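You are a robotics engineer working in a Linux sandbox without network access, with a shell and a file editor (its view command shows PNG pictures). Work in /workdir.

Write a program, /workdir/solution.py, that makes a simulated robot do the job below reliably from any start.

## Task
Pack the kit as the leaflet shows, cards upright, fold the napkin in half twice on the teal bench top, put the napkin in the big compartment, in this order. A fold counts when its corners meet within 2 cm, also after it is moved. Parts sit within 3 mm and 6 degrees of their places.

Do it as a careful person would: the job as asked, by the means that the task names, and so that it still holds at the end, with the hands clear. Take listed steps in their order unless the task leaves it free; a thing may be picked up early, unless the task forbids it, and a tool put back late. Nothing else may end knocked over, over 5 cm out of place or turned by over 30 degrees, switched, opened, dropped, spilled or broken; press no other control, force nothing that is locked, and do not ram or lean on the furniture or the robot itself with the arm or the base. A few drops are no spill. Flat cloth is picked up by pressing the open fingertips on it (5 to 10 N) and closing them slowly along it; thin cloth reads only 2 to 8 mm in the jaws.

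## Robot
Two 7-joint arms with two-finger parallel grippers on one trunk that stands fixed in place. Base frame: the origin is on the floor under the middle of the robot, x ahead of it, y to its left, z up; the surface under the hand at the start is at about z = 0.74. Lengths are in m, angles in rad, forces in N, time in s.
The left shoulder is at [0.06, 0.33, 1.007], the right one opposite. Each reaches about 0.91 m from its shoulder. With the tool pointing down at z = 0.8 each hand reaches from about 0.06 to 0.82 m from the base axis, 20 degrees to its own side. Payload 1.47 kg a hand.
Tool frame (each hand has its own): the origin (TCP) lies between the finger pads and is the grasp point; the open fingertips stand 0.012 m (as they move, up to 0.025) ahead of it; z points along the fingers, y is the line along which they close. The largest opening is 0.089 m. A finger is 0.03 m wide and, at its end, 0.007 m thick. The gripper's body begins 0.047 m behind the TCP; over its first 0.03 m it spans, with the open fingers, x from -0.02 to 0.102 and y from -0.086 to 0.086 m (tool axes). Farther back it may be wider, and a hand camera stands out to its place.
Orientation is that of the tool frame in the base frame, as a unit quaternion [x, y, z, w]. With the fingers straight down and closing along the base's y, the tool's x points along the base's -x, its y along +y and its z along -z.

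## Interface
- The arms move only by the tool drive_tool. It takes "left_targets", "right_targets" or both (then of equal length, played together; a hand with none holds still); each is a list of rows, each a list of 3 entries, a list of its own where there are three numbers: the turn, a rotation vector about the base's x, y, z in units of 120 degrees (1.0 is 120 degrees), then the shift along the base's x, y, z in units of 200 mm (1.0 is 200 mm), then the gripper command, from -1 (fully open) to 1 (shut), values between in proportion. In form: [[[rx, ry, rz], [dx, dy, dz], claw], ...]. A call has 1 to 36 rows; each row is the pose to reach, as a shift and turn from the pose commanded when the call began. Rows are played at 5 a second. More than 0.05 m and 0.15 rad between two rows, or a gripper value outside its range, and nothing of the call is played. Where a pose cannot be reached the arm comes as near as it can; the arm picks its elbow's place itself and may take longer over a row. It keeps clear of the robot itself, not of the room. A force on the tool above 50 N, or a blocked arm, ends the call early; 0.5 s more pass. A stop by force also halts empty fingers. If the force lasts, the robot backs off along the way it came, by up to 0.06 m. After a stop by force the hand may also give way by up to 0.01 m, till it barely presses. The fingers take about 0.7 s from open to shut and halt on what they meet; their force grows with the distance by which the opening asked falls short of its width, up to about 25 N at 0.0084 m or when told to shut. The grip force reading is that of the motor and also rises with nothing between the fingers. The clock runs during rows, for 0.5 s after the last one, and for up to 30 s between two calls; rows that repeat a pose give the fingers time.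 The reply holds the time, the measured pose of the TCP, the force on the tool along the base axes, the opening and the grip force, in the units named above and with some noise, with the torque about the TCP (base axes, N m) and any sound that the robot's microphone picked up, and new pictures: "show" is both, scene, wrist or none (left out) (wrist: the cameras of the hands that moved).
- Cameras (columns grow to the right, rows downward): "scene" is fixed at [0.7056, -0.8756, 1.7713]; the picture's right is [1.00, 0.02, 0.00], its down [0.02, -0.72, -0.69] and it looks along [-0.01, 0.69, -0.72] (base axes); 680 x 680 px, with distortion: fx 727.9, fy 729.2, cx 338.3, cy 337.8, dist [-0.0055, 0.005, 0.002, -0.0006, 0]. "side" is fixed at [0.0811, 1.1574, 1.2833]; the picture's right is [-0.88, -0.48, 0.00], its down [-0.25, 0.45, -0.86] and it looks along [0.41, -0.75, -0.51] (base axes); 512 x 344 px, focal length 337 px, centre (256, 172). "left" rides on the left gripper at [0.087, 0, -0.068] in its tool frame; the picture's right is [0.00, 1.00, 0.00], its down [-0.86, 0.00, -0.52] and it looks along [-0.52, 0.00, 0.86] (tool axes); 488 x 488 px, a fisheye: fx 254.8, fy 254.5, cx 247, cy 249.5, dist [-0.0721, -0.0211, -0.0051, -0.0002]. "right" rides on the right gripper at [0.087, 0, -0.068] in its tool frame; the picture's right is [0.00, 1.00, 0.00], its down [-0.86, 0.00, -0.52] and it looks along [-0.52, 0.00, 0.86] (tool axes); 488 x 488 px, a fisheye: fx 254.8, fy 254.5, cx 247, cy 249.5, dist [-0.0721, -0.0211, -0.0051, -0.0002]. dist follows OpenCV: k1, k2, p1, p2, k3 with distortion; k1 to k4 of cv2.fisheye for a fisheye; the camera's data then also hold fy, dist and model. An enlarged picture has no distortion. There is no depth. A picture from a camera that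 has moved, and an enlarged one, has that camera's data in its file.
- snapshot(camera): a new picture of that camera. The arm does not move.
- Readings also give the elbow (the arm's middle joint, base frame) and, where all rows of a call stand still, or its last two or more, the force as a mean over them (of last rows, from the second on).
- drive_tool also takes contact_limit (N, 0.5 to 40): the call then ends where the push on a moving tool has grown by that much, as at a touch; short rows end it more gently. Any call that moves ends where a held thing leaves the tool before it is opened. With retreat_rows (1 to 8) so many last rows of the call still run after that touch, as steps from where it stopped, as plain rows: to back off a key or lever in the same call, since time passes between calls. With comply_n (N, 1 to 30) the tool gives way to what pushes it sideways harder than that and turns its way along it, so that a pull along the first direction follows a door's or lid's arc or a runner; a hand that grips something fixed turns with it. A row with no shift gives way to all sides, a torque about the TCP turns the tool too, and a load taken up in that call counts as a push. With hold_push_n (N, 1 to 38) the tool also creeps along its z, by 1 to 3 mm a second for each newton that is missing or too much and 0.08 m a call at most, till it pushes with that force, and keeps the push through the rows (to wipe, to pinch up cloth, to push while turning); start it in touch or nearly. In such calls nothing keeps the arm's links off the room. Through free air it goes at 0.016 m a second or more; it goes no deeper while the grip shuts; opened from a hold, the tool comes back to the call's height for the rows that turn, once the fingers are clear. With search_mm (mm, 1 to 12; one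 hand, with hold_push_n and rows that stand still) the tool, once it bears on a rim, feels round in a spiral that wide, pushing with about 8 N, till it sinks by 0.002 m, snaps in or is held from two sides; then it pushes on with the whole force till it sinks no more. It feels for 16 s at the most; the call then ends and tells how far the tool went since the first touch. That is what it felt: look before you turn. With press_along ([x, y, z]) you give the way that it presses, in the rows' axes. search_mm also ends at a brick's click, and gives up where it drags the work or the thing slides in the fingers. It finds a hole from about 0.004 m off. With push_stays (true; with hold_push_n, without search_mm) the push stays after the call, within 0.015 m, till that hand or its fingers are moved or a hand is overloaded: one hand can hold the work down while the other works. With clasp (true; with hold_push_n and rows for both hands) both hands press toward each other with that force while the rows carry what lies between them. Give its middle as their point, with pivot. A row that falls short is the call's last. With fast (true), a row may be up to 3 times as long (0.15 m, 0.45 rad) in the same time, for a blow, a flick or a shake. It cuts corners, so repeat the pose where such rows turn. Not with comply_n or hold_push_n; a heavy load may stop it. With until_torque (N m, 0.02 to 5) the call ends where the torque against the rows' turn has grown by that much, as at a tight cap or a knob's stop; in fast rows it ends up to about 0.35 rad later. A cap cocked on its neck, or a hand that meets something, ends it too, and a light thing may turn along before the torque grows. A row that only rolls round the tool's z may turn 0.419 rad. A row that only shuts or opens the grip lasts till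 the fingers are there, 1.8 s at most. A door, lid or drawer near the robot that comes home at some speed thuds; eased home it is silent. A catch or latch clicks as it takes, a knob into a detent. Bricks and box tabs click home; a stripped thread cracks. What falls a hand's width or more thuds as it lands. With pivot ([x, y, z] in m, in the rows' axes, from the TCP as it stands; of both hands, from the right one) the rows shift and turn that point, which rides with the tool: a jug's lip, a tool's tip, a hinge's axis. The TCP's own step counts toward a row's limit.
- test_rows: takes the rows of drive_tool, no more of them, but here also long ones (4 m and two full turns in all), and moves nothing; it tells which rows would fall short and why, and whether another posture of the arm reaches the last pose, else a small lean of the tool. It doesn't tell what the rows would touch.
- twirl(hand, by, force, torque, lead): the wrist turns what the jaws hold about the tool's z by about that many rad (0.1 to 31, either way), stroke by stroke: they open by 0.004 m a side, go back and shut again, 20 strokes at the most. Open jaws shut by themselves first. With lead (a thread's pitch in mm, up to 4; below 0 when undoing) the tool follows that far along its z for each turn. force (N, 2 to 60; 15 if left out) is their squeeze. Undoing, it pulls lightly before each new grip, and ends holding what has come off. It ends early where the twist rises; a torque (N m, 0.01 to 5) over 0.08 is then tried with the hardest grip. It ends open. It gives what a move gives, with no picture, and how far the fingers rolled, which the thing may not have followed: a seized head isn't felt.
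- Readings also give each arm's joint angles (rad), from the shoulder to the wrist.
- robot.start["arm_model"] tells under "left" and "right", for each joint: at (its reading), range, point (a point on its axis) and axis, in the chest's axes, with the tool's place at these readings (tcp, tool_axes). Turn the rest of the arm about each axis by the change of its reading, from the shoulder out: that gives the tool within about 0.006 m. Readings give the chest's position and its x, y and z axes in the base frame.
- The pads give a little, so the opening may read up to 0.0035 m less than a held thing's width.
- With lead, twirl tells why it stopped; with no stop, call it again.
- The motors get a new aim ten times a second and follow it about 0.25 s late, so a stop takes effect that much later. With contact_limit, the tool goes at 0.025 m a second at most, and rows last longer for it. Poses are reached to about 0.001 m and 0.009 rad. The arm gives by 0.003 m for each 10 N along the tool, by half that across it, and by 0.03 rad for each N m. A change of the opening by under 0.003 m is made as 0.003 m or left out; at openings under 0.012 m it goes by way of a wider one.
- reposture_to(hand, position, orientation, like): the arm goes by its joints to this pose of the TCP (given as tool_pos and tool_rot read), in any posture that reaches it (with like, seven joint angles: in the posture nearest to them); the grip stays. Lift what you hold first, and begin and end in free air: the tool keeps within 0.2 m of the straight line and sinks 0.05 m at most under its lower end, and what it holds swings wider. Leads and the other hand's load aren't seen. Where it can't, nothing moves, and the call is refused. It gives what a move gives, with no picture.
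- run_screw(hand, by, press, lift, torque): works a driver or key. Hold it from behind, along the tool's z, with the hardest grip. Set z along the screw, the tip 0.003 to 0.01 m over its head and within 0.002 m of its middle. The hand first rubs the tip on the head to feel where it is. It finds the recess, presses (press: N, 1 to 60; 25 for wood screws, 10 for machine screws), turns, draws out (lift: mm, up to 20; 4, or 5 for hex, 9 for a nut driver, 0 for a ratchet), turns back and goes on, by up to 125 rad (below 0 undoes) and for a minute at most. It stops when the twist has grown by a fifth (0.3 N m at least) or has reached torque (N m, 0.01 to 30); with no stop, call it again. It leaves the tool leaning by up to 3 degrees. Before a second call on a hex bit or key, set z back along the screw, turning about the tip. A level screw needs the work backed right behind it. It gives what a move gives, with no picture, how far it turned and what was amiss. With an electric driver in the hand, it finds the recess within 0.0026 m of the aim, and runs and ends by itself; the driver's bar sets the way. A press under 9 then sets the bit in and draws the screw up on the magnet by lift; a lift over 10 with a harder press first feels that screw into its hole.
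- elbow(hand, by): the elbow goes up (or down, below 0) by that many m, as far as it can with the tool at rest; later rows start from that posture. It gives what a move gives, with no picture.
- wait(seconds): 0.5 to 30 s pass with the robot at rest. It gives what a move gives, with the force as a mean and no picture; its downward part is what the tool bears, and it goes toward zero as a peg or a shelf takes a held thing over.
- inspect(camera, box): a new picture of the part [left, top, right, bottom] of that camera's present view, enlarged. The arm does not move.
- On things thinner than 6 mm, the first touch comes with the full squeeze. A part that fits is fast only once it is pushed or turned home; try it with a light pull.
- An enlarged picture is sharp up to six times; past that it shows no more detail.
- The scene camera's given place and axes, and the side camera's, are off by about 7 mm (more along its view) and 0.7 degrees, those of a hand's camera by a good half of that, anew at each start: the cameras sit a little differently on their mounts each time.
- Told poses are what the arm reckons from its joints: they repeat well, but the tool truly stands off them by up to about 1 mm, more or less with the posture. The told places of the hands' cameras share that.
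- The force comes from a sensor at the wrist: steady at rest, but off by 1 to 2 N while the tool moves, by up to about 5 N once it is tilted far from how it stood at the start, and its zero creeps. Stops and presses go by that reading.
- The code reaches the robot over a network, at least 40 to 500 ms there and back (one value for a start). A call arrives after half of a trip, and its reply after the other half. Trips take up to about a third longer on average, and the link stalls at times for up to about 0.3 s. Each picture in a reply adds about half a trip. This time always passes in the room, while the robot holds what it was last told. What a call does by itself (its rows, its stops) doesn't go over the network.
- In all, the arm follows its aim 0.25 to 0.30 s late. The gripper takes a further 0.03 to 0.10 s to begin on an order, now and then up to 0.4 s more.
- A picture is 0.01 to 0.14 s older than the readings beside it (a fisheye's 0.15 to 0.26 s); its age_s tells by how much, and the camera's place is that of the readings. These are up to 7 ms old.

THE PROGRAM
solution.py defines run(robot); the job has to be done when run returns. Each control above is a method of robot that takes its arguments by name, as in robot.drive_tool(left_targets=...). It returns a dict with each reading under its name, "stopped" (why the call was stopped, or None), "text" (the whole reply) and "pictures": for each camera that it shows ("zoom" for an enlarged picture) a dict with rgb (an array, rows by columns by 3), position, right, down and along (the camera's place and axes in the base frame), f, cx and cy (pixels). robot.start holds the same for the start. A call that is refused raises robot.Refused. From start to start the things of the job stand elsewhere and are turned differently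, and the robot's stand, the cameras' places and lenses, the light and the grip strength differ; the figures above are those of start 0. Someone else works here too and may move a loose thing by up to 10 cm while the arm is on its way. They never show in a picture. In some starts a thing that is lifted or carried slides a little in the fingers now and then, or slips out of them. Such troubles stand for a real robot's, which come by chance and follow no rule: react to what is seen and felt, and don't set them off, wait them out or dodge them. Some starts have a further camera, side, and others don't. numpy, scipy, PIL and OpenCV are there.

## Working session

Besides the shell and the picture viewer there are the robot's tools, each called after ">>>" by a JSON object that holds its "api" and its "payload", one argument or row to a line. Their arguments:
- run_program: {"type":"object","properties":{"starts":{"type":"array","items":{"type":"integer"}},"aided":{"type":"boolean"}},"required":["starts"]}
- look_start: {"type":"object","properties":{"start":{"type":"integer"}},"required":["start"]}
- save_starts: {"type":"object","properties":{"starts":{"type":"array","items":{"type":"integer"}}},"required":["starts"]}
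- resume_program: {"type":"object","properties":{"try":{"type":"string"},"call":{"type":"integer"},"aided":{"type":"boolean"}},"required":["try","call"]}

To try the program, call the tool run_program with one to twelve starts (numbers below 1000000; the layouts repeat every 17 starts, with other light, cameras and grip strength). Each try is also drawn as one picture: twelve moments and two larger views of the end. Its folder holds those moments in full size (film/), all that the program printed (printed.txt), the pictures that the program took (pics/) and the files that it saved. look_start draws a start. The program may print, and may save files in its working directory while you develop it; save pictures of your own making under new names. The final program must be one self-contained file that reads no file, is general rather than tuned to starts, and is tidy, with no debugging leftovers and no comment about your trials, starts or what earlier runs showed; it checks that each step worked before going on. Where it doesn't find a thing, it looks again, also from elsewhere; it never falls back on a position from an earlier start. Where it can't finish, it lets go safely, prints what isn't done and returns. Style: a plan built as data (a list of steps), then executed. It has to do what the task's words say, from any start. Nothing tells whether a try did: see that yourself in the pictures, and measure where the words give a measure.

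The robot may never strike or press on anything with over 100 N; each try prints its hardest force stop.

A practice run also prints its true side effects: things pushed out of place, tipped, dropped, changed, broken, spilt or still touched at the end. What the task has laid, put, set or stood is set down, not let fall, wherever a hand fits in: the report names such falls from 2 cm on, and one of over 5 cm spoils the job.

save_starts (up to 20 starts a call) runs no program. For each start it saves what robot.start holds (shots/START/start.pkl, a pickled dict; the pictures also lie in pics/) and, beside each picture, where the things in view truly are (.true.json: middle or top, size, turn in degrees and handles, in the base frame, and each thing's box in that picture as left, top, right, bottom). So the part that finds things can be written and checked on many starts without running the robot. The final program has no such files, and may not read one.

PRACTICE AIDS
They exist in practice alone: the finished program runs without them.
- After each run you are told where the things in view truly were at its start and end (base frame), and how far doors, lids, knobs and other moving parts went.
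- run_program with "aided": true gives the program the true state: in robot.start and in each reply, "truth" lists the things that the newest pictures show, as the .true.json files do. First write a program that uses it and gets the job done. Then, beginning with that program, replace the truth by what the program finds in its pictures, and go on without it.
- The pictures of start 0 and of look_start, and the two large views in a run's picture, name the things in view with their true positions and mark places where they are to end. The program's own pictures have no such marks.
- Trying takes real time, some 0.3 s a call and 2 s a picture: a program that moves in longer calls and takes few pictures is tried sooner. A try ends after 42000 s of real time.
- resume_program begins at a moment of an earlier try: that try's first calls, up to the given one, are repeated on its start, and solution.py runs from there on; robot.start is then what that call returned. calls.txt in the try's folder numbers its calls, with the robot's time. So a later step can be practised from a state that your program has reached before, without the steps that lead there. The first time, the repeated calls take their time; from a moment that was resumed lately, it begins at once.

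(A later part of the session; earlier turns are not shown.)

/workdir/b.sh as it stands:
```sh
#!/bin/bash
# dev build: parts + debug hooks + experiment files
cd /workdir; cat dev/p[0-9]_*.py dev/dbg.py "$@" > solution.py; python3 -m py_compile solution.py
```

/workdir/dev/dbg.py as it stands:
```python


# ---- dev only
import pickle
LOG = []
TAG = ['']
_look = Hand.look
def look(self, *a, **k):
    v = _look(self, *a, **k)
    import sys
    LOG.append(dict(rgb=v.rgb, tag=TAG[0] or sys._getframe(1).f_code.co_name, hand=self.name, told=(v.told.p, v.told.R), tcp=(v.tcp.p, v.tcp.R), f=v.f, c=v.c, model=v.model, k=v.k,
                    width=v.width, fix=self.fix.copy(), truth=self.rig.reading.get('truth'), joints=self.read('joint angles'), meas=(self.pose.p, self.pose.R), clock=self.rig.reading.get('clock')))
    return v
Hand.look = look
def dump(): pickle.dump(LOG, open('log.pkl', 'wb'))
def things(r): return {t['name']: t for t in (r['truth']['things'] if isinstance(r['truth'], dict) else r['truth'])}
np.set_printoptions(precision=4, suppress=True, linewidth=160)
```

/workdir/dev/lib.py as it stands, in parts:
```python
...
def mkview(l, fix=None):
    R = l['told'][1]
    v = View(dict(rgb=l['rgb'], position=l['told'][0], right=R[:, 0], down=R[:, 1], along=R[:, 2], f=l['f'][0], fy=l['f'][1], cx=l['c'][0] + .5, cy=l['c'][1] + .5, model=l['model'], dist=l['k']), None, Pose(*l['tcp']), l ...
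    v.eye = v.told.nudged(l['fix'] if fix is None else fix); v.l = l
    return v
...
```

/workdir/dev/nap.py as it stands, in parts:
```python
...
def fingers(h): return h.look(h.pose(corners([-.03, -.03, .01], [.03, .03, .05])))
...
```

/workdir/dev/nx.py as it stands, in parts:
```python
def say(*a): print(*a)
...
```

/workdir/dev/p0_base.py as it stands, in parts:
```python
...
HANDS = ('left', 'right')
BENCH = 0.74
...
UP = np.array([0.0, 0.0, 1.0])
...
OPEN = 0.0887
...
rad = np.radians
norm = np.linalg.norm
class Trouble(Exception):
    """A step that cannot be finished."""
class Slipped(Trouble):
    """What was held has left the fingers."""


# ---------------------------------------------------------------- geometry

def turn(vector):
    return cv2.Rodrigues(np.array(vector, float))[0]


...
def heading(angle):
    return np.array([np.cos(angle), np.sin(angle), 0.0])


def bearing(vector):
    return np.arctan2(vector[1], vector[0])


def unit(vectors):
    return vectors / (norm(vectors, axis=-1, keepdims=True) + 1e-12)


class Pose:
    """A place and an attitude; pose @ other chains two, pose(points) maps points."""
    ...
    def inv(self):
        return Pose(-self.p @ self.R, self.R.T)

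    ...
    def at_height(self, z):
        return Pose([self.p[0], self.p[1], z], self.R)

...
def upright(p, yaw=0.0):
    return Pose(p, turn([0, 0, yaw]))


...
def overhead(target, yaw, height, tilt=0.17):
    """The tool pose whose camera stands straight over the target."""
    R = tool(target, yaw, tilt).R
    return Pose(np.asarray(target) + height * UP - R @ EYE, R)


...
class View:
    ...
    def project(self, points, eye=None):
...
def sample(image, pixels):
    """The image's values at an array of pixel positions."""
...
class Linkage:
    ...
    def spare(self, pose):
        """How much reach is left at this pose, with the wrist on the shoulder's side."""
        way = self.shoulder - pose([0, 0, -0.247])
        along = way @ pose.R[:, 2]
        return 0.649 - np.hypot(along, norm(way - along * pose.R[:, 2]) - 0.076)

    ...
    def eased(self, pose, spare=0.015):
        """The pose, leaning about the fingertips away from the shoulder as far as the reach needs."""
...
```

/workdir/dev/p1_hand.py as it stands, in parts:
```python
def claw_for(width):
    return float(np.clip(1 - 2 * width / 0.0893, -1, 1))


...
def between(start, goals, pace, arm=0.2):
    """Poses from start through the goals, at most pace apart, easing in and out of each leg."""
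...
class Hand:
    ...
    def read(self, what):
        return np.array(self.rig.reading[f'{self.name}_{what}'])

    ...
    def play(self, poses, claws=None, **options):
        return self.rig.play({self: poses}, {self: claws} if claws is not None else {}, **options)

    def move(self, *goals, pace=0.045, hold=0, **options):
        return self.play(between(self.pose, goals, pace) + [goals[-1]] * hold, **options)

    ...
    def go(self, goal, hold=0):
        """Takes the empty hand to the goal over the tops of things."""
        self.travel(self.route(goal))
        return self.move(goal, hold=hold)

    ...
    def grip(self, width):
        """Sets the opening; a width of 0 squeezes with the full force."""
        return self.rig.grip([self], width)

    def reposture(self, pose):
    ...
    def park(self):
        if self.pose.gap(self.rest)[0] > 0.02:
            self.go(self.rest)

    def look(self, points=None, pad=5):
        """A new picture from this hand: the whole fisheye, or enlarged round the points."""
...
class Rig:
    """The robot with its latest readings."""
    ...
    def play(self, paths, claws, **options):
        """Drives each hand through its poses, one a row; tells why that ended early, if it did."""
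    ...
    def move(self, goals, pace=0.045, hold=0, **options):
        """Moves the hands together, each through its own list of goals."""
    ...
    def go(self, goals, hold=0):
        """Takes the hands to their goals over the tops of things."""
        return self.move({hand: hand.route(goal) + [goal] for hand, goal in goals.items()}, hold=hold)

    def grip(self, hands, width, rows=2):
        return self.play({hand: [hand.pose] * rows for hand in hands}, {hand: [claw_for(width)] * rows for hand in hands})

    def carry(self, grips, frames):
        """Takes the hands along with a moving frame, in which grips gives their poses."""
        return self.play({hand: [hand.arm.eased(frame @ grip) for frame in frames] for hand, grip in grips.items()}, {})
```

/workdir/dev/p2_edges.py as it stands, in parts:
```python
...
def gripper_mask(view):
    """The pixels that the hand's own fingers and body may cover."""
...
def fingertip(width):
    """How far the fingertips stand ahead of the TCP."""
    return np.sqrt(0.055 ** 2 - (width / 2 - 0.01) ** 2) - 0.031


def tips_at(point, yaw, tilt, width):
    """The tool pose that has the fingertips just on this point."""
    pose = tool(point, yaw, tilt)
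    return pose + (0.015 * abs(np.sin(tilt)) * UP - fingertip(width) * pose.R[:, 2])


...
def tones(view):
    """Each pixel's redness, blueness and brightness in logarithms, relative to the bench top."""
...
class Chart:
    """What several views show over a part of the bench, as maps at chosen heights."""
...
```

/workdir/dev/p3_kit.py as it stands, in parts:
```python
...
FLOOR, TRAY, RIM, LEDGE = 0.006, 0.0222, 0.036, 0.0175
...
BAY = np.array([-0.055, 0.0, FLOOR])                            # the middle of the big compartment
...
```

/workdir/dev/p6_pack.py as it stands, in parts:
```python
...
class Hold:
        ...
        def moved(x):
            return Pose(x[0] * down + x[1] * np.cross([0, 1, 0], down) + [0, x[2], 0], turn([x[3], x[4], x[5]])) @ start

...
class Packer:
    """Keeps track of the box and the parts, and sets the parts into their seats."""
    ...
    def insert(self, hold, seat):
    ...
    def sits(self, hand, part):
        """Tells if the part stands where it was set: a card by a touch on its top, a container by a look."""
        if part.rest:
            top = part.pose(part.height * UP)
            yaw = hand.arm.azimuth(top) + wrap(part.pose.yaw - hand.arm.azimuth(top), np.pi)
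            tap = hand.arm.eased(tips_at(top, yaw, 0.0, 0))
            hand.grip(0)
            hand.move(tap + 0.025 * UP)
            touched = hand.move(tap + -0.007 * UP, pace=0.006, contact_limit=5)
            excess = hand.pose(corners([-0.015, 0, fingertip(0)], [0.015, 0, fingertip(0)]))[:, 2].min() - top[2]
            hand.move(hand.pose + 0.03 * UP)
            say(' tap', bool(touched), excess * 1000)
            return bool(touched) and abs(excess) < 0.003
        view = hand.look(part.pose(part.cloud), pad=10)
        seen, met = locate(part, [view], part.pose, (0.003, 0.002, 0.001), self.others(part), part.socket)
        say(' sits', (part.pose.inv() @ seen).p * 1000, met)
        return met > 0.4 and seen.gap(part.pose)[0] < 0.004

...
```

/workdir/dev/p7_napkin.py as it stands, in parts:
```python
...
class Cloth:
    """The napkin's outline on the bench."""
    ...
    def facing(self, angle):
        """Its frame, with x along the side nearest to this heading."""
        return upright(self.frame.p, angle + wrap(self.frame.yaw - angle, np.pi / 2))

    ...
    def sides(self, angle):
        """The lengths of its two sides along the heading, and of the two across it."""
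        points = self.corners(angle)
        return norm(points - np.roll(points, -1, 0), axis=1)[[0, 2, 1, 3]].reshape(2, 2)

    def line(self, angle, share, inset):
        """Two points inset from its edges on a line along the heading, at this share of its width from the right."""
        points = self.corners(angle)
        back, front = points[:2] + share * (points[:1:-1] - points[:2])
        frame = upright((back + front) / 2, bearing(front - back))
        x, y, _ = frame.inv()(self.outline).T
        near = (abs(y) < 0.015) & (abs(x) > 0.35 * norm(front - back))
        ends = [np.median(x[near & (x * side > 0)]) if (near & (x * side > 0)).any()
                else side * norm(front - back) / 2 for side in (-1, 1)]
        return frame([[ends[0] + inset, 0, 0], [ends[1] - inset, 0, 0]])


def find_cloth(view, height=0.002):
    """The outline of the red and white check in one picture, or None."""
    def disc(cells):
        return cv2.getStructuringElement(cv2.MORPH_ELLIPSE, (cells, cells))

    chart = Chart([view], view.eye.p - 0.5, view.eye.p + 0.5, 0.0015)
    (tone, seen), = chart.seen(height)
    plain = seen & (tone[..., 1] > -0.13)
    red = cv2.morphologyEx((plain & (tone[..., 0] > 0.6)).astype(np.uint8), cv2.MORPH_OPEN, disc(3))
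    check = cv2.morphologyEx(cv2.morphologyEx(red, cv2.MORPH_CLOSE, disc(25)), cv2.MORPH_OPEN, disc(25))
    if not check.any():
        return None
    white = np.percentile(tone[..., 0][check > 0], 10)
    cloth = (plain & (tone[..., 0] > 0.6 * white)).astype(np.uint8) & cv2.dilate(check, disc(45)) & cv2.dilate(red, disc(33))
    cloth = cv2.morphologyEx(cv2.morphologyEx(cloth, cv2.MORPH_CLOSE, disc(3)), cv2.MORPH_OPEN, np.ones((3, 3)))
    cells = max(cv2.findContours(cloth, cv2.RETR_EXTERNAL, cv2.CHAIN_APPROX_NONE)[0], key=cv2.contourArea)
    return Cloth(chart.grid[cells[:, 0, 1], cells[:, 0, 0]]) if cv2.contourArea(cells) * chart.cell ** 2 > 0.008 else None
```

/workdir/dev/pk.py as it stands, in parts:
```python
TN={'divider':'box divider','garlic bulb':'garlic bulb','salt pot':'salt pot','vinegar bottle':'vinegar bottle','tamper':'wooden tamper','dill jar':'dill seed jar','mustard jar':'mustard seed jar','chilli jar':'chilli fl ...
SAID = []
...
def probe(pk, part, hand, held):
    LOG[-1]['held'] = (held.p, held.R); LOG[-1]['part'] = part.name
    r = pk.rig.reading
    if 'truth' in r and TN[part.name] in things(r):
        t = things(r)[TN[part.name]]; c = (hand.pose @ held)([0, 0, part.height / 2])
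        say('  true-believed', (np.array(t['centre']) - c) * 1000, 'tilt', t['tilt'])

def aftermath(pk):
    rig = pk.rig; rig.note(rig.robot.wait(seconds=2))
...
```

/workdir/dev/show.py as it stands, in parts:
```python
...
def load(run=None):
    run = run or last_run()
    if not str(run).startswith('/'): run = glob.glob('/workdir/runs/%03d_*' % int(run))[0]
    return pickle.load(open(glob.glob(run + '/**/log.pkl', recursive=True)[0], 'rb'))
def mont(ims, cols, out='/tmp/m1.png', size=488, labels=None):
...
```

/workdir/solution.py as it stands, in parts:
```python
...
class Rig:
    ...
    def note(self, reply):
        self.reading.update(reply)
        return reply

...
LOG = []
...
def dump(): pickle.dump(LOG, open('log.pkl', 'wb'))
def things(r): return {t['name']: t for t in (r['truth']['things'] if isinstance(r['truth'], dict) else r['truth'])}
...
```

```bash
cd /workdir; cp dev/p8_fold.py dev/old_fold3.py; cat > dev/p8_fold.py <<'E'


# ---------------------------------------------------------------- handling cloth

def stroke(rig, hands, start, end, force, way=0 * UP):
    """Presses the fingertips on the cloth and slowly shuts or opens them; given a way, only the finger on that side moves."""
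    wide = max(start, end)
    ramp = [*np.linspace(wide, wide - 0.016, 5), *np.arange(wide - 0.022, 0.0135, -0.006), 0]
    widths = [start] * 6 + (ramp if start > end else ramp[::-1]) + [end] * 3
    shifts = [(width - start) / 2 * way + 0.6 * (fingertip(width) - fingertip(start)) * UP for width in widths]
    rig.play({hand: [hand.pose + shift for shift in shifts] for hand in hands},
             {hand: [claw_for(width) for width in widths] for hand in hands}, hold_push_n=force, press_along=[0, 0, -1])
    say(' stroke', [(h.width, float(h.read('finger_force')), float(h.read('contact_force')[2])) for h in hands], rig.reading['clock'])


def pinch(rig, hands, opening, force, aside, way=0 * UP):
    """Gathers a pleat in each hand. If a loop of it props the jaws open, undoes it and tries a little aside."""
    poses = {hand: hand.pose for hand in hands}
    for share in (1, -2, 3, -4, 5):
        stroke(rig, hands, opening, 0, force, way)
        rig.move({hand: [hand.pose + 0.007 * UP] for hand in hands}, hold=2)
        say('pinch', [(h.name, h.width, float(h.read('finger_force'))) for h in hands])
        amiss = [hand for hand in hands if not 0.001 < hand.width < 0.007]
        if not amiss:
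            return
        rig.move({hand: [hand.pose + -0.003 * UP] for hand in hands})
        stroke(rig, hands, 0, opening, 7, way)
        poses = {hand: pose + share * (hand in amiss) * aside for hand, pose in poses.items()}
        rig.move({hand: [hand.pose + 0.012 * UP, pose + 0.008 * UP, pose] for hand, pose in poses.items()})
    raise Trouble('the napkin cannot be pinched')


def let_go(rig, way, opening, wipe):
    """Opens the fingers ahead, wipes the pleat over with the finger behind it, and lifts the hands."""
    steps = [(share * opening, 0.0) for share in (0.35, 0.7, 1, 1)] + [(opening, share) for share in (0.3, 0.6, 1)]
    paths = {hand: [hand.pose + (width / 2 * (way + abs(hand.pose.R[2, 1]) * UP) + share * (wipe * way + 0.008 * UP))
                    for width, share in steps] for hand in rig.hands}
    rig.play(paths, {hand: [claw_for(width) for width, _ in steps] for hand in rig.hands})
    rig.move({hand: [hand.arm.eased(hand.pose + 0.1 * UP)] for hand in rig.hands})


def tip_frame(hand):
    return upright(hand.pose([0, 0, fingertip(hand.width)]), hand.pose.yaw)


def pair_frame(rig):
    """A frame between the fingertips of both hands, with x from the right to the left one."""
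    right, left = tip_frame(rig.right).p, tip_frame(rig.left).p
    return upright((right + left) / 2, bearing(left - right))


def pull_taut(rig):
    """Draws the hands apart till the cloth between them pulls."""
    way = pair_frame(rig).R[:, 0]
    rig.move({hand: [hand.arm.eased(hand.pose + 0.023 * UP)] for hand in rig.hands}, pace=0.02, hold=1)
    for step in [0.012] + [0.002] * 9:
        rig.move({hand: [hand.arm.eased(hand.pose + step * hand.side * way)] for hand in rig.hands}, hold=2)
        pull = -(rig.left.read('contact_force') - rig.right.read('contact_force')) @ way / 2
        if pull > 1.5:
            break
    say('taut', round(norm(rig.left.pose.p - rig.right.pose.p), 4), round(pull, 2))


def carry_cloth(rig, grips, start, frames, pace):
    stopped = rig.carry(grips, between(start, frames, pace))
    if stopped or any(hand.width < 0.001 for hand in grips):
        raise Trouble(f'the napkin cannot be carried: {stopped or "it slipped"}')


def hang_and_lay(rig, drop, end, way, rolls):
    """Lifts the cloth till it hangs by so much from both hands, and draws it out flat along the way till they are at the end.

    The hands lean along the way by the rolls: by the first while the cloth hangs, by the second at the end.
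    """
    def rolled(frame, angle):
        return Pose(frame.p, turn(angle * np.cross(UP, way)) @ frame.R)

    frame = pair_frame(rig)
    grips = {hand: frame.inv() @ hand.pose for hand in rig.hands}
    touch = rolled(end, rolls[0]) + (drop * (UP - way) - 0.035 * way)
    begin = touch + (0.025 * UP - 0.018 * way)
    end = rolled(end, rolls[1]) + 0.007 * np.sin(rolls[1]) * UP
    top = begin + 0.01 * UP
    carry_cloth(rig, grips, frame, [frame.at_height(top.p[2]), top, top, top], 0.03)
    peek(rig, 'hang', way)
    carry_cloth(rig, grips, top, [begin, touch, end + (0.016 * UP - 0.02 * way), end], 0.02)
    peek(rig, 'laid', way)


# ---------------------------------------------------------------- folding

class Folder:
    """Keeps track of the napkin, folds it beside the box and draws it into the big compartment."""

    def __init__(self, rig, packer):
        self.rig, self.packer = rig, packer
        self.cloth, self.size = None, None

    @property
    def wall(self):
        """The y of the box's left side at its widest."""
        return self.packer.box([[-0.18, 0.118, 0], [0.18, 0.118, 0]])[:, 1].max()

    def see(self, near, height):
        """Looks down on the napkin, first over the given point and then round it."""
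        hand = self.rig.left
        self.rig.right.park()
        hand.grip(OPEN)
        spots = [near + np.array(shift) for shift in ([0, 0, 0], [0, 0.15, 0], [-0.15, -0.15, 0], [0.1, 0, 0])]
        for _ in range(7):
            spot = np.clip(spots.pop(0), [0.36, -0.3, BENCH], [0.7, 0.65, BENCH])
            hand.go(hand.arm.eased(overhead(spot, 0, height)), hold=3)
            view = hand.look()
            self.cloth = find_cloth(view)
            if self.cloth:
                pixels = view.project(self.cloth.outline)
                if view.inside(pixels, 12).all() and not sample(cv2.dilate(gripper_mask(view), np.ones((9, 9))), pixels).any():
                    peek(self, 'seen', view)
                    return
                spots.insert(0, self.cloth.frame.p)
                height = min(0.48, height + 0.03)
            if not spots:
                break
        raise Trouble('the napkin is not to be seen whole')

    def touch_down(self, spots, opening, layers):
        """Brings each hand's open fingertips just over its spot (point, yaw, tilt), unless the napkin has been moved."""
        poses = {hand: tips_at(point + (0.003 + 0.0015 * layers) * UP, yaw, tilt, opening) for hand, (point, yaw, tilt) in spots.items()}
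        middle = np.mean([pose.p for pose in poses.values()], 0)
        for hand, pose in poses.items():
            hand.grip(opening)
            apart = (pose.p - middle) * max(0, 0.14 / (norm(pose.p - middle) + 1e-9) - 1)
            hand.go(hand.arm.eased(pose + (0.07 * UP + apart)), hold=2)
        if not self.cloth.lies_in(self.rig.left.look()):
            self.see(self.cloth.frame.p, 0.4)
            raise Moved('the napkin does not stay where it is')
        self.rig.move({hand: [pose + 0.02 * UP, pose] for hand, pose in poses.items()}, pace=0.025)

    def slide(self, point, yaw, layers, start, goal):
        """Presses the left hand's open fingertips on a point of the cloth, and slides it along from one frame to another."""
        hand = self.rig.left
        self.touch_down({hand: (point, yaw, 0.0)}, 0.08, layers)
        path = between(hand.pose, [goal @ start.inv() @ hand.pose], 0.02, 0.25)
        hand.play([hand.pose] * 6 + path, hold_push_n=3, press_along=[0, 0, -1])
        hand.move(hand.pose + 0.04 * UP)

    def confirm(self, angle, shares):
        """Makes sure that the napkin's sides along and across the heading are these shares of its full size."""
        excess = self.cloth.sides(angle) - self.size * np.array(shares)[:, None]
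        say('excess', excess.ravel() * 1000)
        if abs(excess).max() > 0.025:
            raise Trouble('the napkin does not lie neatly folded')

    def find(self):
        self.see(self.packer.box([0, 0.36, 0]), 0.4)
        self.size = 1.03 * self.cloth.sides(0).mean()

    def side_spots(self):
        right, left = self.cloth.line(np.pi / 2, 0.5, 0.02)
        yaw = bearing(left - right)
        near = heading(yaw + np.pi / 2)
        return {self.rig.right: (right + OFF1[0] * near, yaw, rad(4)), self.rig.left: (left + OFF1[1] * near, yaw, 0.0)}

    def draw_near(self):
        """Slides the napkin toward the robot by its near edge, till the right hand reaches the middle of its side."""
        for _ in range(3):
            point, far = self.cloth.line(0, 0.5, 0.03)
            start, goal = upright(point, bearing(far - point)), upright([0.31, self.wall + 0.18, BENCH])
            if self.rig.right.arm.spare(tips_at(*self.side_spots()[self.rig.right], 0)) > 0.012:
                return
            self.slide(point, start.yaw, 1, start, goal)
            self.see(goal([0.13, 0, 0]), 0.4)
        raise Trouble('the napkin cannot be drawn within reach')

    def fold_first(self):
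        """Lifts the napkin by the middles of two sides, and lays it down as a strip."""
        self.draw_near()
        rig, half = self.rig, self.cloth.sides(np.pi / 2)[1].mean() / 2
        self.touch_down(self.side_spots(), 0.036, 1)
        pinch(rig, rig.hands, 0.036, 7.5, 0.003 * self.cloth.facing(0).R[:, 0])
        pull_taut(rig)
        strip = upright([0.43, min(self.wall + 0.25, 0.335), BENCH + 0.005], rad(30))
        way = -strip.R[:, 1]
        hang_and_lay(rig, half - 0.014, strip + half / 2 * way, way, (rad(22), rad(10)))
        let_go(rig, way, 0.04, 0.025)
        self.see(strip.p, 0.34)
        self.confirm(rad(30), (1, 0.5))

    def fold_second(self):
        """Lifts the strip by its middle, and lays it down as a square."""
        rig, half, along = self.rig, self.cloth.sides(rad(120))[1].mean() / 2, self.cloth.facing(rad(30)).R[:, 0]
        right, left = self.cloth.line(rad(120), 0.5, 0.018) + np.outer(OFF2, along)
        yaw = bearing(left - right)
        self.touch_down({rig.right: (right, yaw + np.pi, -rad(2)), rig.left: (left, yaw, 0.0)}, 0.054, 2)
        pinch(rig, rig.hands, 0.054, 10, 0.003 * along)
        crease = upright([0.45, self.wall + 0.13, BENCH + 0.006], rad(105))
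        way = crease.R[:, 1]
        hang_and_lay(rig, half - 0.027, crease, way, (rad(42), rad(3)))
        let_go(rig, way, 0.055, 0.025)
        self.see(crease.p - 0.04 * way, 0.28)
        self.confirm(rad(15), (0.5, 0.5))

    def turn_to_box(self):
        """Slides the folded napkin round till its last crease faces the side of the big compartment."""
        start, goal = self.cloth.facing(rad(15)), self.packer.box @ upright([BAY[0], 0.25, 0], np.pi / 2)
        self.slide(start.p, start.yaw - rad(60), 4, start, goal)
        self.see(goal.p, 0.27)
        self.confirm(goal.yaw, (0.5, 0.5))

    def stow(self):
        """Draws the napkin crease first over the box's side. One finger pins its corners while the other spreads it out again."""
        hand, box = self.rig.left, self.packer.box
        point, far = self.cloth.line(box.yaw + np.pi / 2, 0.5, MID3)
        back = unit(far - point)
        self.touch_down({hand: (point, bearing(back) - np.pi / 2, 0.0)}, 0.086, 4)
        pinch(self.rig, [hand], 0.086, 12, 0.004 * back, -back)
        peek(self.rig, 'pinched', -back)
        start = tip_frame(hand)
        path = [(0.18, 0.065), (0.08, 0.065), (0.0, 0.032), (0.01, 0.02), (0.022, 0.012)]
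        carry_cloth(self.rig, {hand: start.inv() @ hand.pose}, start, [box @ Pose([BAY[0], y, z]) for y, z in path], 0.018)
        peek(self.rig, 'landed', -box.R[:, 1])
        stroke(self.rig, [hand], 0, 0.086, 7, -box.R[:, 1])
        hand.move(hand.arm.eased(hand.pose + 0.1 * UP))
        hand.grip(OPEN)
        hand.go(hand.arm.eased(overhead(box(BAY), -0.4, 0.26)), hold=3)
        view = hand.look()
        peek(self, 'stowed', view)
        self.cloth = find_cloth(view, FLOOR + 0.003, 0.6)
        if not self.cloth or abs(box.inv()(self.cloth.outline) - BAY)[:, :2].max() > 0.11:
            raise Trouble('the napkin does not lie in the big compartment')
        self.confirm(box.yaw, (0.5, 0.5))
OFF1, OFF2, MID3 = (0.005, 0.003), (0.0, 0.001), 0.0645
E
cat > dev/p9_job.py <<'E'


# ---------------------------------------------------------------- the job

def make_plan(rig, packer, folder):
    """The steps of the job: (what it is, action, its arguments)."""
    return [
        ('raise the arms', rig.wake, ()),
        *[(f'calibrate the {name} camera', packer.calibrate, (name,)) for name in HANDS],
        ('find the parts', packer.survey, ()),
        *[(f'pack the {name}', packer.pack, (name,)) for name in packer.parts],
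        ('find the napkin', folder.find, ()),
        ('fold the napkin once', folder.fold_first, ()),
        ('fold the napkin again', folder.fold_second, ()),
        ('turn the napkin to the box', folder.turn_to_box, ()),
        ('put the napkin in the big compartment', folder.stow, ()),
        ('take the hands away', rig.withdraw, ()),
    ]


def carry_out(action, arguments):
    """Does one step, and begins it anew if what it needs has been moved."""
    for _ in range(3):
        try:
            return action(*arguments)
        except Moved:
            continue
    return action(*arguments)


def run(robot):
    rig = Rig(robot)
    packer = Packer(rig)
    plan = make_plan(rig, packer, Folder(rig, packer))
    for number, (_, action, arguments) in enumerate(plan):
        try:
            carry_out(action, arguments)
        except (Trouble, robot.Refused) as trouble:
            print(f'Stopped: {trouble}. Not done: ' + '; '.join(name for name, _, _ in plan[number:-1]) + '.')
            rig.withdraw()
            return
    print('The kit is packed, and the napkin lies folded in the big compartment.')
E
python3 - <<'E'
s=open('dev/p0_base.py').read()
s=s.replace('''    """What was held has left the fingers."""
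''','''    """What was held has left the fingers."""


class Moved(Trouble):
    """A thing is no longer where it was seen."""
''')
open('dev/p0_base.py','w').write(s)
s=open('dev/p1_hand.py').read()
s+='''
    def wake(self):
        for hand in self.hands:
            hand.reposture(hand.rest)

    def withdraw(self):
        """Sets down whatever the hands still hold, lets go of it, and parks them."""
        holding = [hand for hand in self.hands if hand.claw > 0.95 and hand.width > 0.001]
        if holding:
            drop = min(hand.pose.p[2] for hand in holding) - BENCH - 0.03
            self.move({hand: [hand.pose + -max(drop, 0.001) * UP] for hand in holding}, pace=0.006, contact_limit=4)
        for hand in holding:
            hand.grip(min(hand.width + 0.012, OPEN))
        for hand in self.hands:
            hand.park()
'''
open('dev/p1_hand.py','w').write(s)
s=open('dev/p7_napkin.py').read()
s=s.replace('''        return frame([[ends[0] + inset, 0, 0], [ends[1] - inset, 0, 0]])
''','''        return frame([[ends[0] + inset, 0, 0], [ends[1] - inset, 0, 0]])

    def lies_in(self, view):
        """Tells if the picture has no bench top inside this outline and no red check just outside it."""
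        chart = Chart([view], self.frame.p - 0.26, self.frame.p + 0.26)
        (tone, seen), = chart.seen(0.003)
        cells = ((self.outline - chart.grid[0, 0])[:, 1::-1] / chart.cell).round().astype(np.int32)
        inside = cv2.fillConvexPoly(np.zeros(seen.shape, np.uint8), cv2.convexHull(cells), 1)
        seen = seen & (norm(chart.grid - view.eye.p, axis=-1) < 0.35)
        bare = seen & (cv2.erode(inside, np.ones((5, 5))) > 0) & (abs(tone[..., :2]).max(-1) < 0.08)
        red = seen & (cv2.dilate(inside, np.ones((7, 7))) < cv2.dilate(inside, np.ones((15, 15)))) & (tone[..., 0] > 0.7)
        say(' lies', int(bare.sum()), int(red.sum()))
        return bare.sum() + 4 * red.sum() < 60
''')
s=s.replace("def find_cloth(view, height=0.002):","def find_cloth(view, height=0.002, least=0.0):")
open('dev/p7_napkin.py','w').write(s)
E
grep -n "plain\|white" dev/p7_napkin.py
```

```text
53:    """The outline of the red and white check in one picture, or None."""
59:    plain = seen & (tone[..., 1] > -0.13)
60:    red = cv2.morphologyEx((plain & (tone[..., 0] > 0.6)).astype(np.uint8), cv2.MORPH_OPEN, disc(3))
64:    white = np.percentile(tone[..., 0][check > 0], 10)
65:    cloth = (plain & (tone[..., 0] > 0.6 * white)).astype(np.uint8) & cv2.dilate(check, disc(45)) & cv2.dilate(red, disc(33))
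```

```bash
cd /workdir; sed -i 's/, least=0.0):/):/' dev/p7_napkin.py; sed -i 's/find_cloth(view, FLOOR + 0.003, 0.6)/find_cloth(view, FLOOR + 0.003)/' dev/p8_fold.py; cat dev/lib.py dev/show.py
cat > dev/full.py <<'E'
def C(rig): return np.array(things(rig.reading)['napkin']['own_corners'])
def has(rig): return 'truth' in rig.reading and 'napkin' in things(rig.reading)
def rectify(v, f, w, h, cell=0.0005, z=0.002):
    xs = np.arange(-w / 2, w / 2, cell); ys = np.arange(h / 2, -h / 2, -cell)
    return sample(v.rgb, v.project(f(np.stack([*np.meshgrid(xs, ys), np.full((len(ys), len(xs)), z)], -1))))
def state(rig, tag, along, across=None):
    if not has(rig): return
    c = C(rig); across = np.cross(UP, along) if across is None else across; ints = lambda v: str((np.array(v) * 1000).round().astype(int).tolist()).replace(' ', '')
    pairs = [norm(c[i] - c[j]) for i in range(4) for j in range(i)]
    if min(pairs) > 0.2: return say(tag, 'open', ints(c[:, :2]))
    if max(pairs) > 0.2:
        a = unit((c[0] + c[3] - c[1] - c[2]) * [1, 1, 0]); b = -UP if tag == 'hang' else np.cross(UP, a)
        return say(tag, 'STRIP lower-top A', ints([(c[3] - c[0]) @ a, (c[3] - c[0]) @ b]), 'B', ints([(c[2] - c[1]) @ a, (c[2] - c[1]) @ b]))
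    d = (c - c[0])[[3, 2, 1]]
    say(tag, 'SQUARE along', ints(d @ along), 'across', ints(d @ across), 'MAX', round(max(pairs) * 1000), things(rig.reading)['napkin']['lies_open'], round(rig.reading['clock']))
def peek(who, tag, what):
    if isinstance(who, Rig): return state(who, tag, -UP if tag == 'hang' else -what, np.cross(UP, -what))
    if tag == 'stowed':
        LOG.append(dict(rgb=rectify(what, who.packer.box @ Pose(BAY), 0.24, 0.24), tag='rect')); return state(who.rig, tag, who.packer.box.R[:, 1])
    f = who.cloth.facing(rad(25)); big = who.cloth.sides(0).max() > 0.2
    LOG.append(dict(rgb=rectify(what, f, 0.38 if big else 0.22, 0.38 if who.cloth.sides(0).min() > 0.2 else 0.22), tag='rect'))
    x = f.R[:, 0]
    if has(who.rig) and not big:
        d = C(who.rig).mean(0) - f.p; x = max([f.R[:, 0], f.R[:, 1]], key=lambda a: d @ a - np.cross(UP, a) @ d * -1)
    state(who.rig, tag, x)
def aftermath(rig):
    rig.note(rig.robot.wait(seconds=2))
    r = rig.note(rig.robot.snapshot(camera='scene')); LOG.append(dict(rgb=r['pictures']['scene']['rgb'], tag='scene'))
SKIP = ()
def run(robot):
    rig = Rig(robot); packer = Packer(rig); folder = Folder(rig, packer); failed = False
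    try:
        for name, action, arguments in make_plan(rig, packer, folder):
            if name.startswith(SKIP) or failed and name.startswith('pack'): continue
            say('==', name, round(rig.reading['clock']))
            try: carry_out(action, arguments)
            except (Trouble, robot.Refused) as e:
                print('TROUBLE', name, e); say('TROUBLE', e); aftermath(rig); rig.withdraw(); failed = True
                if not name.startswith('pack'): break
            if name.startswith('calibrate'): say('fix', str([(h.fix * 1000).round(3).tolist() for h in rig.hands]), str(packer.box.p.round(4).tolist()), str(round(packer.box.yaw, 4)))
        print(' | '.join(s[4:] for s in SAID if s[4:].startswith(('seen S', 'stowed'))))
    finally: dump()
E
python3 - <<'E'
s=open('dev/pk.py').read()
open('dev/pk.py','w').write(s)
E
./b.sh dev/pk.py dev/full.py; python3 -m pyflakes solution.py 2>&1 | head
```

```text
import sys, glob, pickle, time, json
sys.path.insert(0, '/workdir/dev')
from show import *
for _f in sorted(glob.glob('/workdir/dev/p[0-9]_*.py')): exec(compile(open(_f).read(), _f, 'exec'))
np.set_printoptions(precision=2, suppress=True, linewidth=170)
def mkview(l, fix=None):
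    R = l['told'][1]
    v = View(dict(rgb=l['rgb'], position=l['told'][0], right=R[:, 0], down=R[:, 1], along=R[:, 2], f=l['f'][0], fy=l['f'][1], cx=l['c'][0] + .5, cy=l['c'][1] + .5, model=l['model'], dist=l['k']), None, Pose(*l['tcp']), l['width'])
    v.eye = v.told.nudged(l['fix'] if fix is None else fix); v.l = l
    return v
def truth(start, cam='scene'):
    T = {}
    for f in glob.glob(f'/workdir/shots/{start % 17}/pics/*.true.json'):
        T.update({t['name']: t for t in json.load(open(f))['things']})
    return T
def tbox(T): return upright([*T['gift box']['centre'][:2], BENCH], rad(T['gift box']['yaw'] + 90))
def draw(view, rows, eye, mask=None, reach=0.001, k=2):
    im = cv2.resize(view.rgb, None, fx=k, fy=k, interpolation=cv2.INTER_CUBIC)
    mask = np.zeros(view.rgb.shape[:2], np.uint8) if mask is None else mask
    m = cv2.resize(mask, None, fx=k, fy=k); im[(m > 0) & (cv2.erode(m, np.ones((3, 3))) == 0)] = (0, 255, 255)
    P, px, n, w, sc = trace(view, rows, eye, mask, reach)
    for p in view.project(P, eye): cv2.circle(im, tuple(np.round((p + .5) * k - .5).astype(int)), 2, (0, 255, 0), -1)
    for p in px[w > 0.2]: cv2.circle(im, tuple(np.round((p + .5) * k - .5).astype(int)), 1, (255, 0, 0), -1)
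    return im
TN={'divider':'box divider','garlic bulb':'garlic bulb','salt pot':'salt pot','vinegar bottle':'vinegar bottle','tamper':'wooden tamper','dill jar':'dill seed jar','mustard jar':'mustard seed jar','chilli jar':'chilli flake jar','peppercorn jar':'peppercorn jar','gift card':'gift card','price ticket':'kit price ticket'}
import sys, pickle, glob, cv2, numpy as np
def last_run(k=-1): return sorted(glob.glob('/workdir/runs/*'))[k]
def load(run=None):
    run = run or last_run()
    if not str(run).startswith('/'): run = glob.glob('/workdir/runs/%03d_*' % int(run))[0]
    return pickle.load(open(glob.glob(run + '/**/log.pkl', recursive=True)[0], 'rb'))
def mont(ims, cols, out='/tmp/m1.png', size=488, labels=None):
    rows = (len(ims) + cols - 1) // cols
    M = np.zeros((rows * size, cols * size, 3), np.uint8)
    for k, i in enumerate(ims):
        if i.ndim == 2: i = np.dstack([i] * 3)
        s = size / max(i.shape[:2]); i = cv2.resize(np.ascontiguousarray(i.astype(np.uint8)), None, fx=s, fy=s, interpolation=cv2.INTER_AREA if s < 1 else cv2.INTER_CUBIC)[:size, :size].copy()
        if labels: cv2.putText(i, str(labels[k]), (4, 16), 0, 0.55, (255, 0, 255), 2)
        M[k // cols * size:k // cols * size + i.shape[0], k % cols * size:k % cols * size + i.shape[1]] = i
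    cv2.imwrite(out, M[..., ::-1])
if __name__ == '__main__':
    L = load(sys.argv[1] if len(sys.argv) > 1 and sys.argv[1] != '-' else None)
    idx = eval(sys.argv[2]) if len(sys.argv) > 2 else range(len(L))
    idx = [i for i in idx if i < len(L)]
    cols = int(sys.argv[3]) if len(sys.argv) > 3 else 4
    size = int(sys.argv[4]) if len(sys.argv) > 4 else 488
    mont([L[i]['rgb'] for i in idx], cols, size=size, labels=[f"{i} {L[i]['tag']}" for i in idx])
python3.13: No module named pyflakes
```

>>> {"api": "run_program", "payload": {
  "starts": [17,21],
  "aided": true
}}

```text
start 17: the program ran to its end; ended at 718 s after 504 calls; force stops 0; side effects: none; picture: runs/053_start17/film.png
truly, at the start (base frame, m): gift box middle [0.646, 0.064, 0.758], turned -89.0 degrees; dill seed jar middle [0.852, -0.324, 0.773], turned 113.0 degrees; mustard seed jar middle [0.646, -0.213, 0.773], turned -30.0 degrees; chilli flake jar middle [0.744, -0.319, 0.773], turned -59.0 degrees; peppercorn jar middle [0.513, -0.295, 0.773], turned 111.0 degrees; garlic bulb middle [0.748, -0.182, 0.766], turned 120.0 degrees; salt pot middle [0.579, -0.267, 0.769], turned -10.0 degrees; vinegar bottle middle [0.74, -0.253, 0.793], turned 151.0 degrees; wooden tamper middle [0.379, -0.115, 0.785], turned -33.0 degrees; box divider middle [0.63, -0.123, 0.767], turned 0.0 degrees; gift card middle [0.8, -0.122, 0.773], turned 0.0 degrees; kit price ticket middle [0.899, -0.119, 0.769], turned -76.0 degrees; napkin middle [0.617, 0.405, 0.742], its own corners [[0.417, 0.49, 0.741], [0.532, 0.207, 0.741], [0.819, 0.317, 0.741], [0.699, 0.609, 0.741]], 93% lying open; teal bench top top [0.663, 0.19, 0.74], turned -90.0 degrees; big compartment top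 [0.59, 0.063, 0.746], turned -89.0 degrees; cup tread middle [0.538, -0.71, 0.746], turned -90.0 degrees
truly, at the end (base frame, m): gift box middle [0.646, 0.065, 0.758], turned -89.0 degrees; dill seed jar middle [0.733, 0.145, 0.779], turned 124.0 degrees; mustard seed jar middle [0.733, 0.092, 0.779], turned -49.0 degrees; chilli flake jar middle [0.735, 0.039, 0.779], turned -28.0 degrees; peppercorn jar middle [0.735, -0.014, 0.779], turned 112.0 degrees; garlic bulb middle [0.788, 0.146, 0.772], turned 119.0 degrees; salt pot middle [0.79, 0.092, 0.775], turned -18.0 degrees; vinegar bottle middle [0.79, 0.039, 0.799], turned 142.0 degrees; wooden tamper middle [0.791, -0.013, 0.791], turned 8.0 degrees; box divider middle [0.701, 0.065, 0.769], turned -89.0 degrees; gift card middle [0.47, 0.098, 0.773], turned 91.0 degrees; kit price ticket middle [0.473, 0.005, 0.769], turned -89.0 degrees; napkin middle [0.617, 0.405, 0.742], its own corners [[0.417, 0.49, 0.741], [0.532, 0.207, 0.741], [0.819, 0.317, 0.741], [0.699, 0.609, 0.741]], 93% lying open; teal bench top top [0.663, 0.19, 0.74], turned -90.0 degrees; big compartment top [0.59, 0.064, 0.746], turned -89.0 degrees; cup tread middle [0.538, -0.71, 0.746], turned -90.0 degrees
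TROUBLE fold the napkin once the napkin does not stay where it is

start 21: the program ran to its end; ended at 698 s after 412 calls; force stops 0; side effects: none; picture: runs/053_start21/film.png
truly, at the start (base frame, m): gift box middle [0.631, -0.161, 0.758], turned -90.0 degrees; dill seed jar middle [0.597, -0.43, 0.773], turned 55.0 degrees; mustard seed jar middle [0.303, -0.295, 0.773], turned -2.0 degrees; chilli flake jar middle [0.916, -0.206, 0.773], turned -141.0 degrees; peppercorn jar middle [0.402, -0.322, 0.773], turned 72.0 degrees; garlic bulb middle [0.419, -0.427, 0.766], turned -168.0 degrees; salt pot middle [0.703, -0.442, 0.769], turned 52.0 degrees; vinegar bottle middle [0.656, -0.549, 0.793], turned -92.0 degrees; wooden tamper middle [0.495, -0.56, 0.785], turned 176.0 degrees; box divider middle [0.576, -0.321, 0.767], turned 1.0 degrees; gift card middle [0.746, -0.319, 0.773], turned 1.0 degrees; kit price ticket middle [0.822, -0.39, 0.769], turned -72.0 degrees; napkin middle [0.563, 0.199, 0.742], its own corners [[0.405, 0.349, 0.741], [0.414, 0.043, 0.741], [0.721, 0.045, 0.741], [0.712, 0.36, 0.741]], 92% lying open; teal bench top top [0.613, -0.01, 0.74], turned -90.0 degrees; big compartment top [0.575, -0.161, 0.746], turned -90.0 degrees; divider rack middle [0.631, -0.321, 0.748], turned 1.0 degrees
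truly, at the end (base frame, m): gift box middle [0.631, -0.161, 0.758], turned -90.0 degrees; dill seed jar middle [0.719, -0.08, 0.779], turned 85.0 degrees; mustard seed jar middle [0.719, -0.135, 0.779], turned 59.0 degrees; chilli flake jar middle [0.876, -0.207, 0.755], turned -88.0 degrees; peppercorn jar middle [0.402, -0.322, 0.773], turned 72.0 degrees; garlic bulb middle [0.775, -0.081, 0.772], turned -127.0 degrees; salt pot middle [0.775, -0.133, 0.775], turned 82.0 degrees; vinegar bottle middle [0.775, -0.186, 0.799], turned -62.0 degrees; wooden tamper middle [0.776, -0.239, 0.791], turned -114.0 degrees; box divider middle [0.686, -0.16, 0.769], turned 90.0 degrees; gift card middle [0.746, -0.319, 0.773], turned 1.0 degrees; kit price ticket middle [0.822, -0.39, 0.769], turned -72.0 degrees; napkin middle [0.563, 0.199, 0.742], its own corners [[0.405, 0.349, 0.741], [0.414, 0.043, 0.741], [0.721, 0.045, 0.741], [0.712, 0.36, 0.741]], 92% lying open; teal bench top top [0.613, -0.01, 0.74], turned -90.0 degrees; big compartment top [0.575, -0.161, 0.746], turned -90.0 degrees; cup tread middle [0.488, -0.91, 0.746], turned -90.0 degrees
TROUBLE pack the chilli jar the chilli jar slipped out of the fingers
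TROUBLE fold the napkin once the napkin does not stay where it is
```

```bash
cd /workdir; grep -A14 "find the napkin" runs/053_start17/said.txt | cut -c1-120; grep -A8 "find the napkin" runs/053_start21/said.txt | cut -c1-120; grep -B1 -A4 "pack the chilli" runs/053_start21/said.txt; python3 - <<'E'
import sys; sys.path.insert(0,'dev')
from lib import *
def say(*a): print(*a)
L=load('/workdir/runs/053_start17'); idx=[i for i,l in enumerate(L) if l['tag']=='touch_down']; i=idx[0]
v=mkview(L[i]); c=find_cloth(mkview(L[i-2])); im=v.rgb.copy()
for p in v.project(c.outline): cv2.circle(im,tuple(p.round().astype(int)),1,(0,255,0),-1)
t=tones(v)
L2=load('/workdir/runs/053_start21'); sc=[l['rgb'] for l in L2 if l['tag']=='scene'][0]
mont([im,np.clip(t*128+128,0,255),sc],3,size=520)
E
```

```text
 71 == find the napkin 644
 73 seen open [[417,490],[532,207],[819,317],[699,609]]
 73 == fold the napkin once 659
 74  lies 104 0
 76 seen open [[417,490],[532,207],[819,317],[699,609]]
 77  lies 89 0
 79 seen open [[417,490],[532,207],[819,317],[699,609]]
 80  lies 109 0
 82 seen open [[417,490],[532,207],[819,317],[699,609]]
 83  lies 97 0
 85 seen open [[417,490],[532,207],[819,317],[699,609]]
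 85 TROUBLE the napkin does not stay where it is
 54 == find the napkin 504
 56 seen open [[405,349],[414,43],[721,45],[712,360]]
 56 == fold the napkin once 513
 57  lies 118 0
 59 seen open [[405,349],[414,43],[721,45],[712,360]]
 60  lies 98 0
 62 seen open [[405,349],[414,43],[721,45],[712,360]]
 63  lies 107 0
 65 seen open [[405,349],[414,43],[721,45],[712,360]]
 51  sits [0.4,-1.1,0.0] 0.90
 51 == pack the chilli jar 454
 51 chilli jar right 45.00 4.63 True
 52  pre None [0.2,0.3,0.0] -0.0000 1.00
 53  grip -0.0004 [0.1,-0.4,-0.2] 1.00
 53 TROUBLE the chilli jar slipped out of the fingers
```

View /tmp/m1.png

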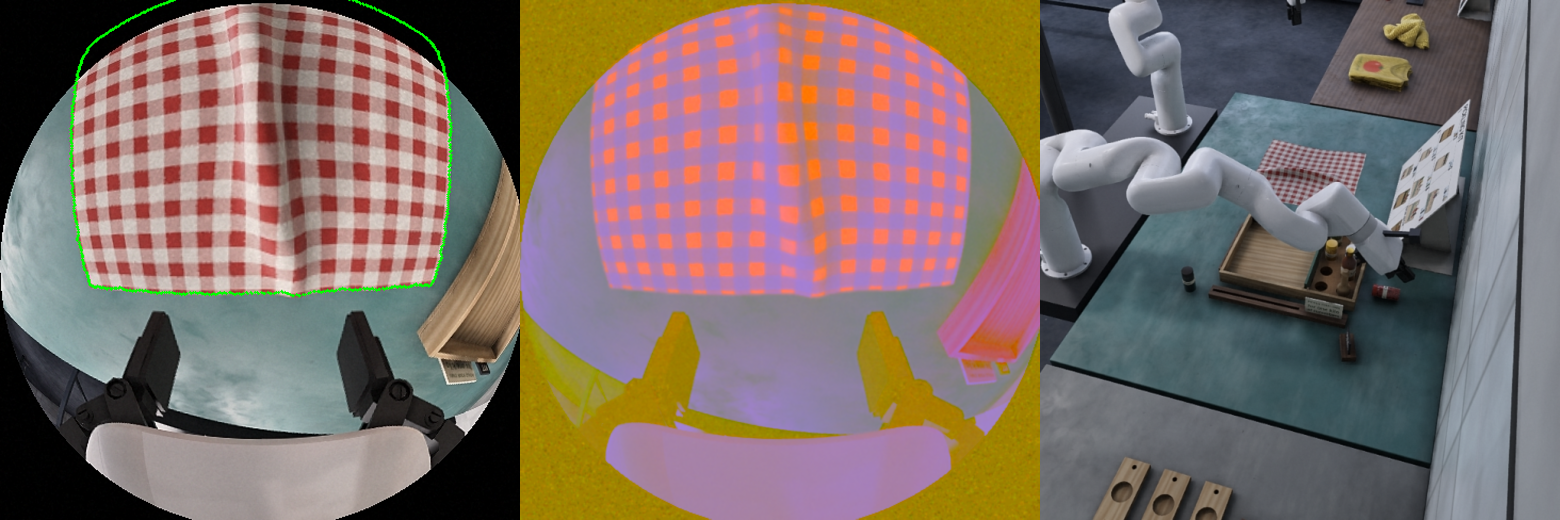

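```bash
cd /workdir; sed -i 's/inside = cv2.fillConvexPoly(np.zeros(seen.shape, np.uint8), cv2.convexHull(cells), 1)/inside = cv2.fillPoly(np.zeros(seen.shape, np.uint8), [cells], 1)/' dev/p7_napkin.py; python3 - <<'E'
import sys; sys.path.insert(0,'dev')
from lib import *
import lib
lib.say=lambda *a: print(*a,end=';')
for run in ('053_start17','053_start21'):
  L=load('/workdir/runs/'+run); idx=[i for i,l in enumerate(L) if l['tag']=='touch_down']; i=idx[0]
  v=mkview(L[i]); c=find_cloth(mkview(L[i-2]))
  for d in ([0,0,0],[.01,0,0],[0,.01,0],[0,-.01,0],[0,.03,0],[-.03,0,0]): print(d,Cloth(c.outline+d).lies_in(v))
for run in ('053_start17','038_start0','038_start14','037_start13','037_start6','037_start8'):
  try: L=load('/workdir/runs/'+run)
  except Exception as e: continue
  for n in ('gift card','kit price ticket','box divider'):
    ts=[t for l in L if l.get('truth') for t in (l['truth']['things'] if isinstance(l['truth'],dict) else l['truth']) if t['name']==n]
    print(run,n,ts[-1]['tilt'],ts[-1]['centre'],end=' | ')
  print()
E
grep -A12 "pack the gift" runs/053_start17/said.txt
```

```text
 lies 0 0;[0, 0, 0] True
 lies 0 0;[0.01, 0, 0] True
 lies 12 0;[0, 0.01, 0] True
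 lies 59 0;[0, -0.01, 0] True
 lies 93 58;[0, 0.03, 0] False
 lies 572 0;[-0.03, 0, 0] False
 lies 0 0;[0, 0, 0] True
 lies 54 0;[0.01, 0, 0] True
 lies 106 0;[0, 0.01, 0] False
 lies 0 0;[0, -0.01, 0] True
 lies 675 0;[0, 0.03, 0] False
 lies 276 58;[-0.03, 0, 0] False
053_start17 gift card 4 [0.47, 0.098, 0.773] | 053_start17 kit price ticket 0 [0.473, 0.005, 0.769] | 053_start17 box divider 0 [0.701, 0.065, 0.769] | 
 63 == pack the gift card 544
 63 gift card right 25.00 1.38 True
 65  pre None [-0.0,-0.5,0.0] 0.55 0.85
 65  grip -0.0003 [-0.0,0.3,0.0] True
 66  box [-0.5,-0.7,0.2,0.0,0.0,1.6] 0.95 38
 66   true-believed [0.2,-0.4,-0.3] tilt 0
 66  lower 1 [0.3] [0.5,0.2]
 66  tap True 1.02
 66 == pack the price ticket 597
 66 price ticket right 45.00 4.84 True
 67  pre None [-0.6,-0.8,0.0] -0.64 0.99
 68  grip -0.0001 [0.4,-1.1,0.1] 1.00
 69  held True [-0.3,-0.3,-0.2] [0.8,-0.7,-0.8] (np.float64(1.0),)
```

```bash
cd /workdir; python3 - <<'E'
s=open('dev/p6_pack.py').read()
s=s.replace("            hand.move(tap + 0.025 * UP)\n","            hand.move(tap + 0.025 * UP)\n            probe(self, part, None, None)\n")
s=s.replace("            say(' tap', bool(touched), excess * 1000)\n","            say(' tap', bool(touched), excess * 1000)\n            probe(self, part, None, None)\n")
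open('dev/p6_pack.py','w').write(s)
s=open('dev/pk.py').read()
s=s.replace("""    LOG[-1]['held'] = (held.p, held.R); LOG[-1]['part'] = part.name
    r = pk.rig.reading
""","""    r = pk.rig.reading
    if hand is None:
        if 'truth' in r and TN[part.name] in things(r): t = things(r)[TN[part.name]]; say('  true-placed', (np.array(t['centre']) - part.pose([0, 0, part.height / 2])) * 1000, 'tilt', t['tilt'])
        return
    LOG[-1]['held'] = (held.p, held.R); LOG[-1]['part'] = part.name
""")
open('dev/pk.py','w').write(s)
E
./b.sh dev/pk.py dev/full.py
```

```text
(no output)
```

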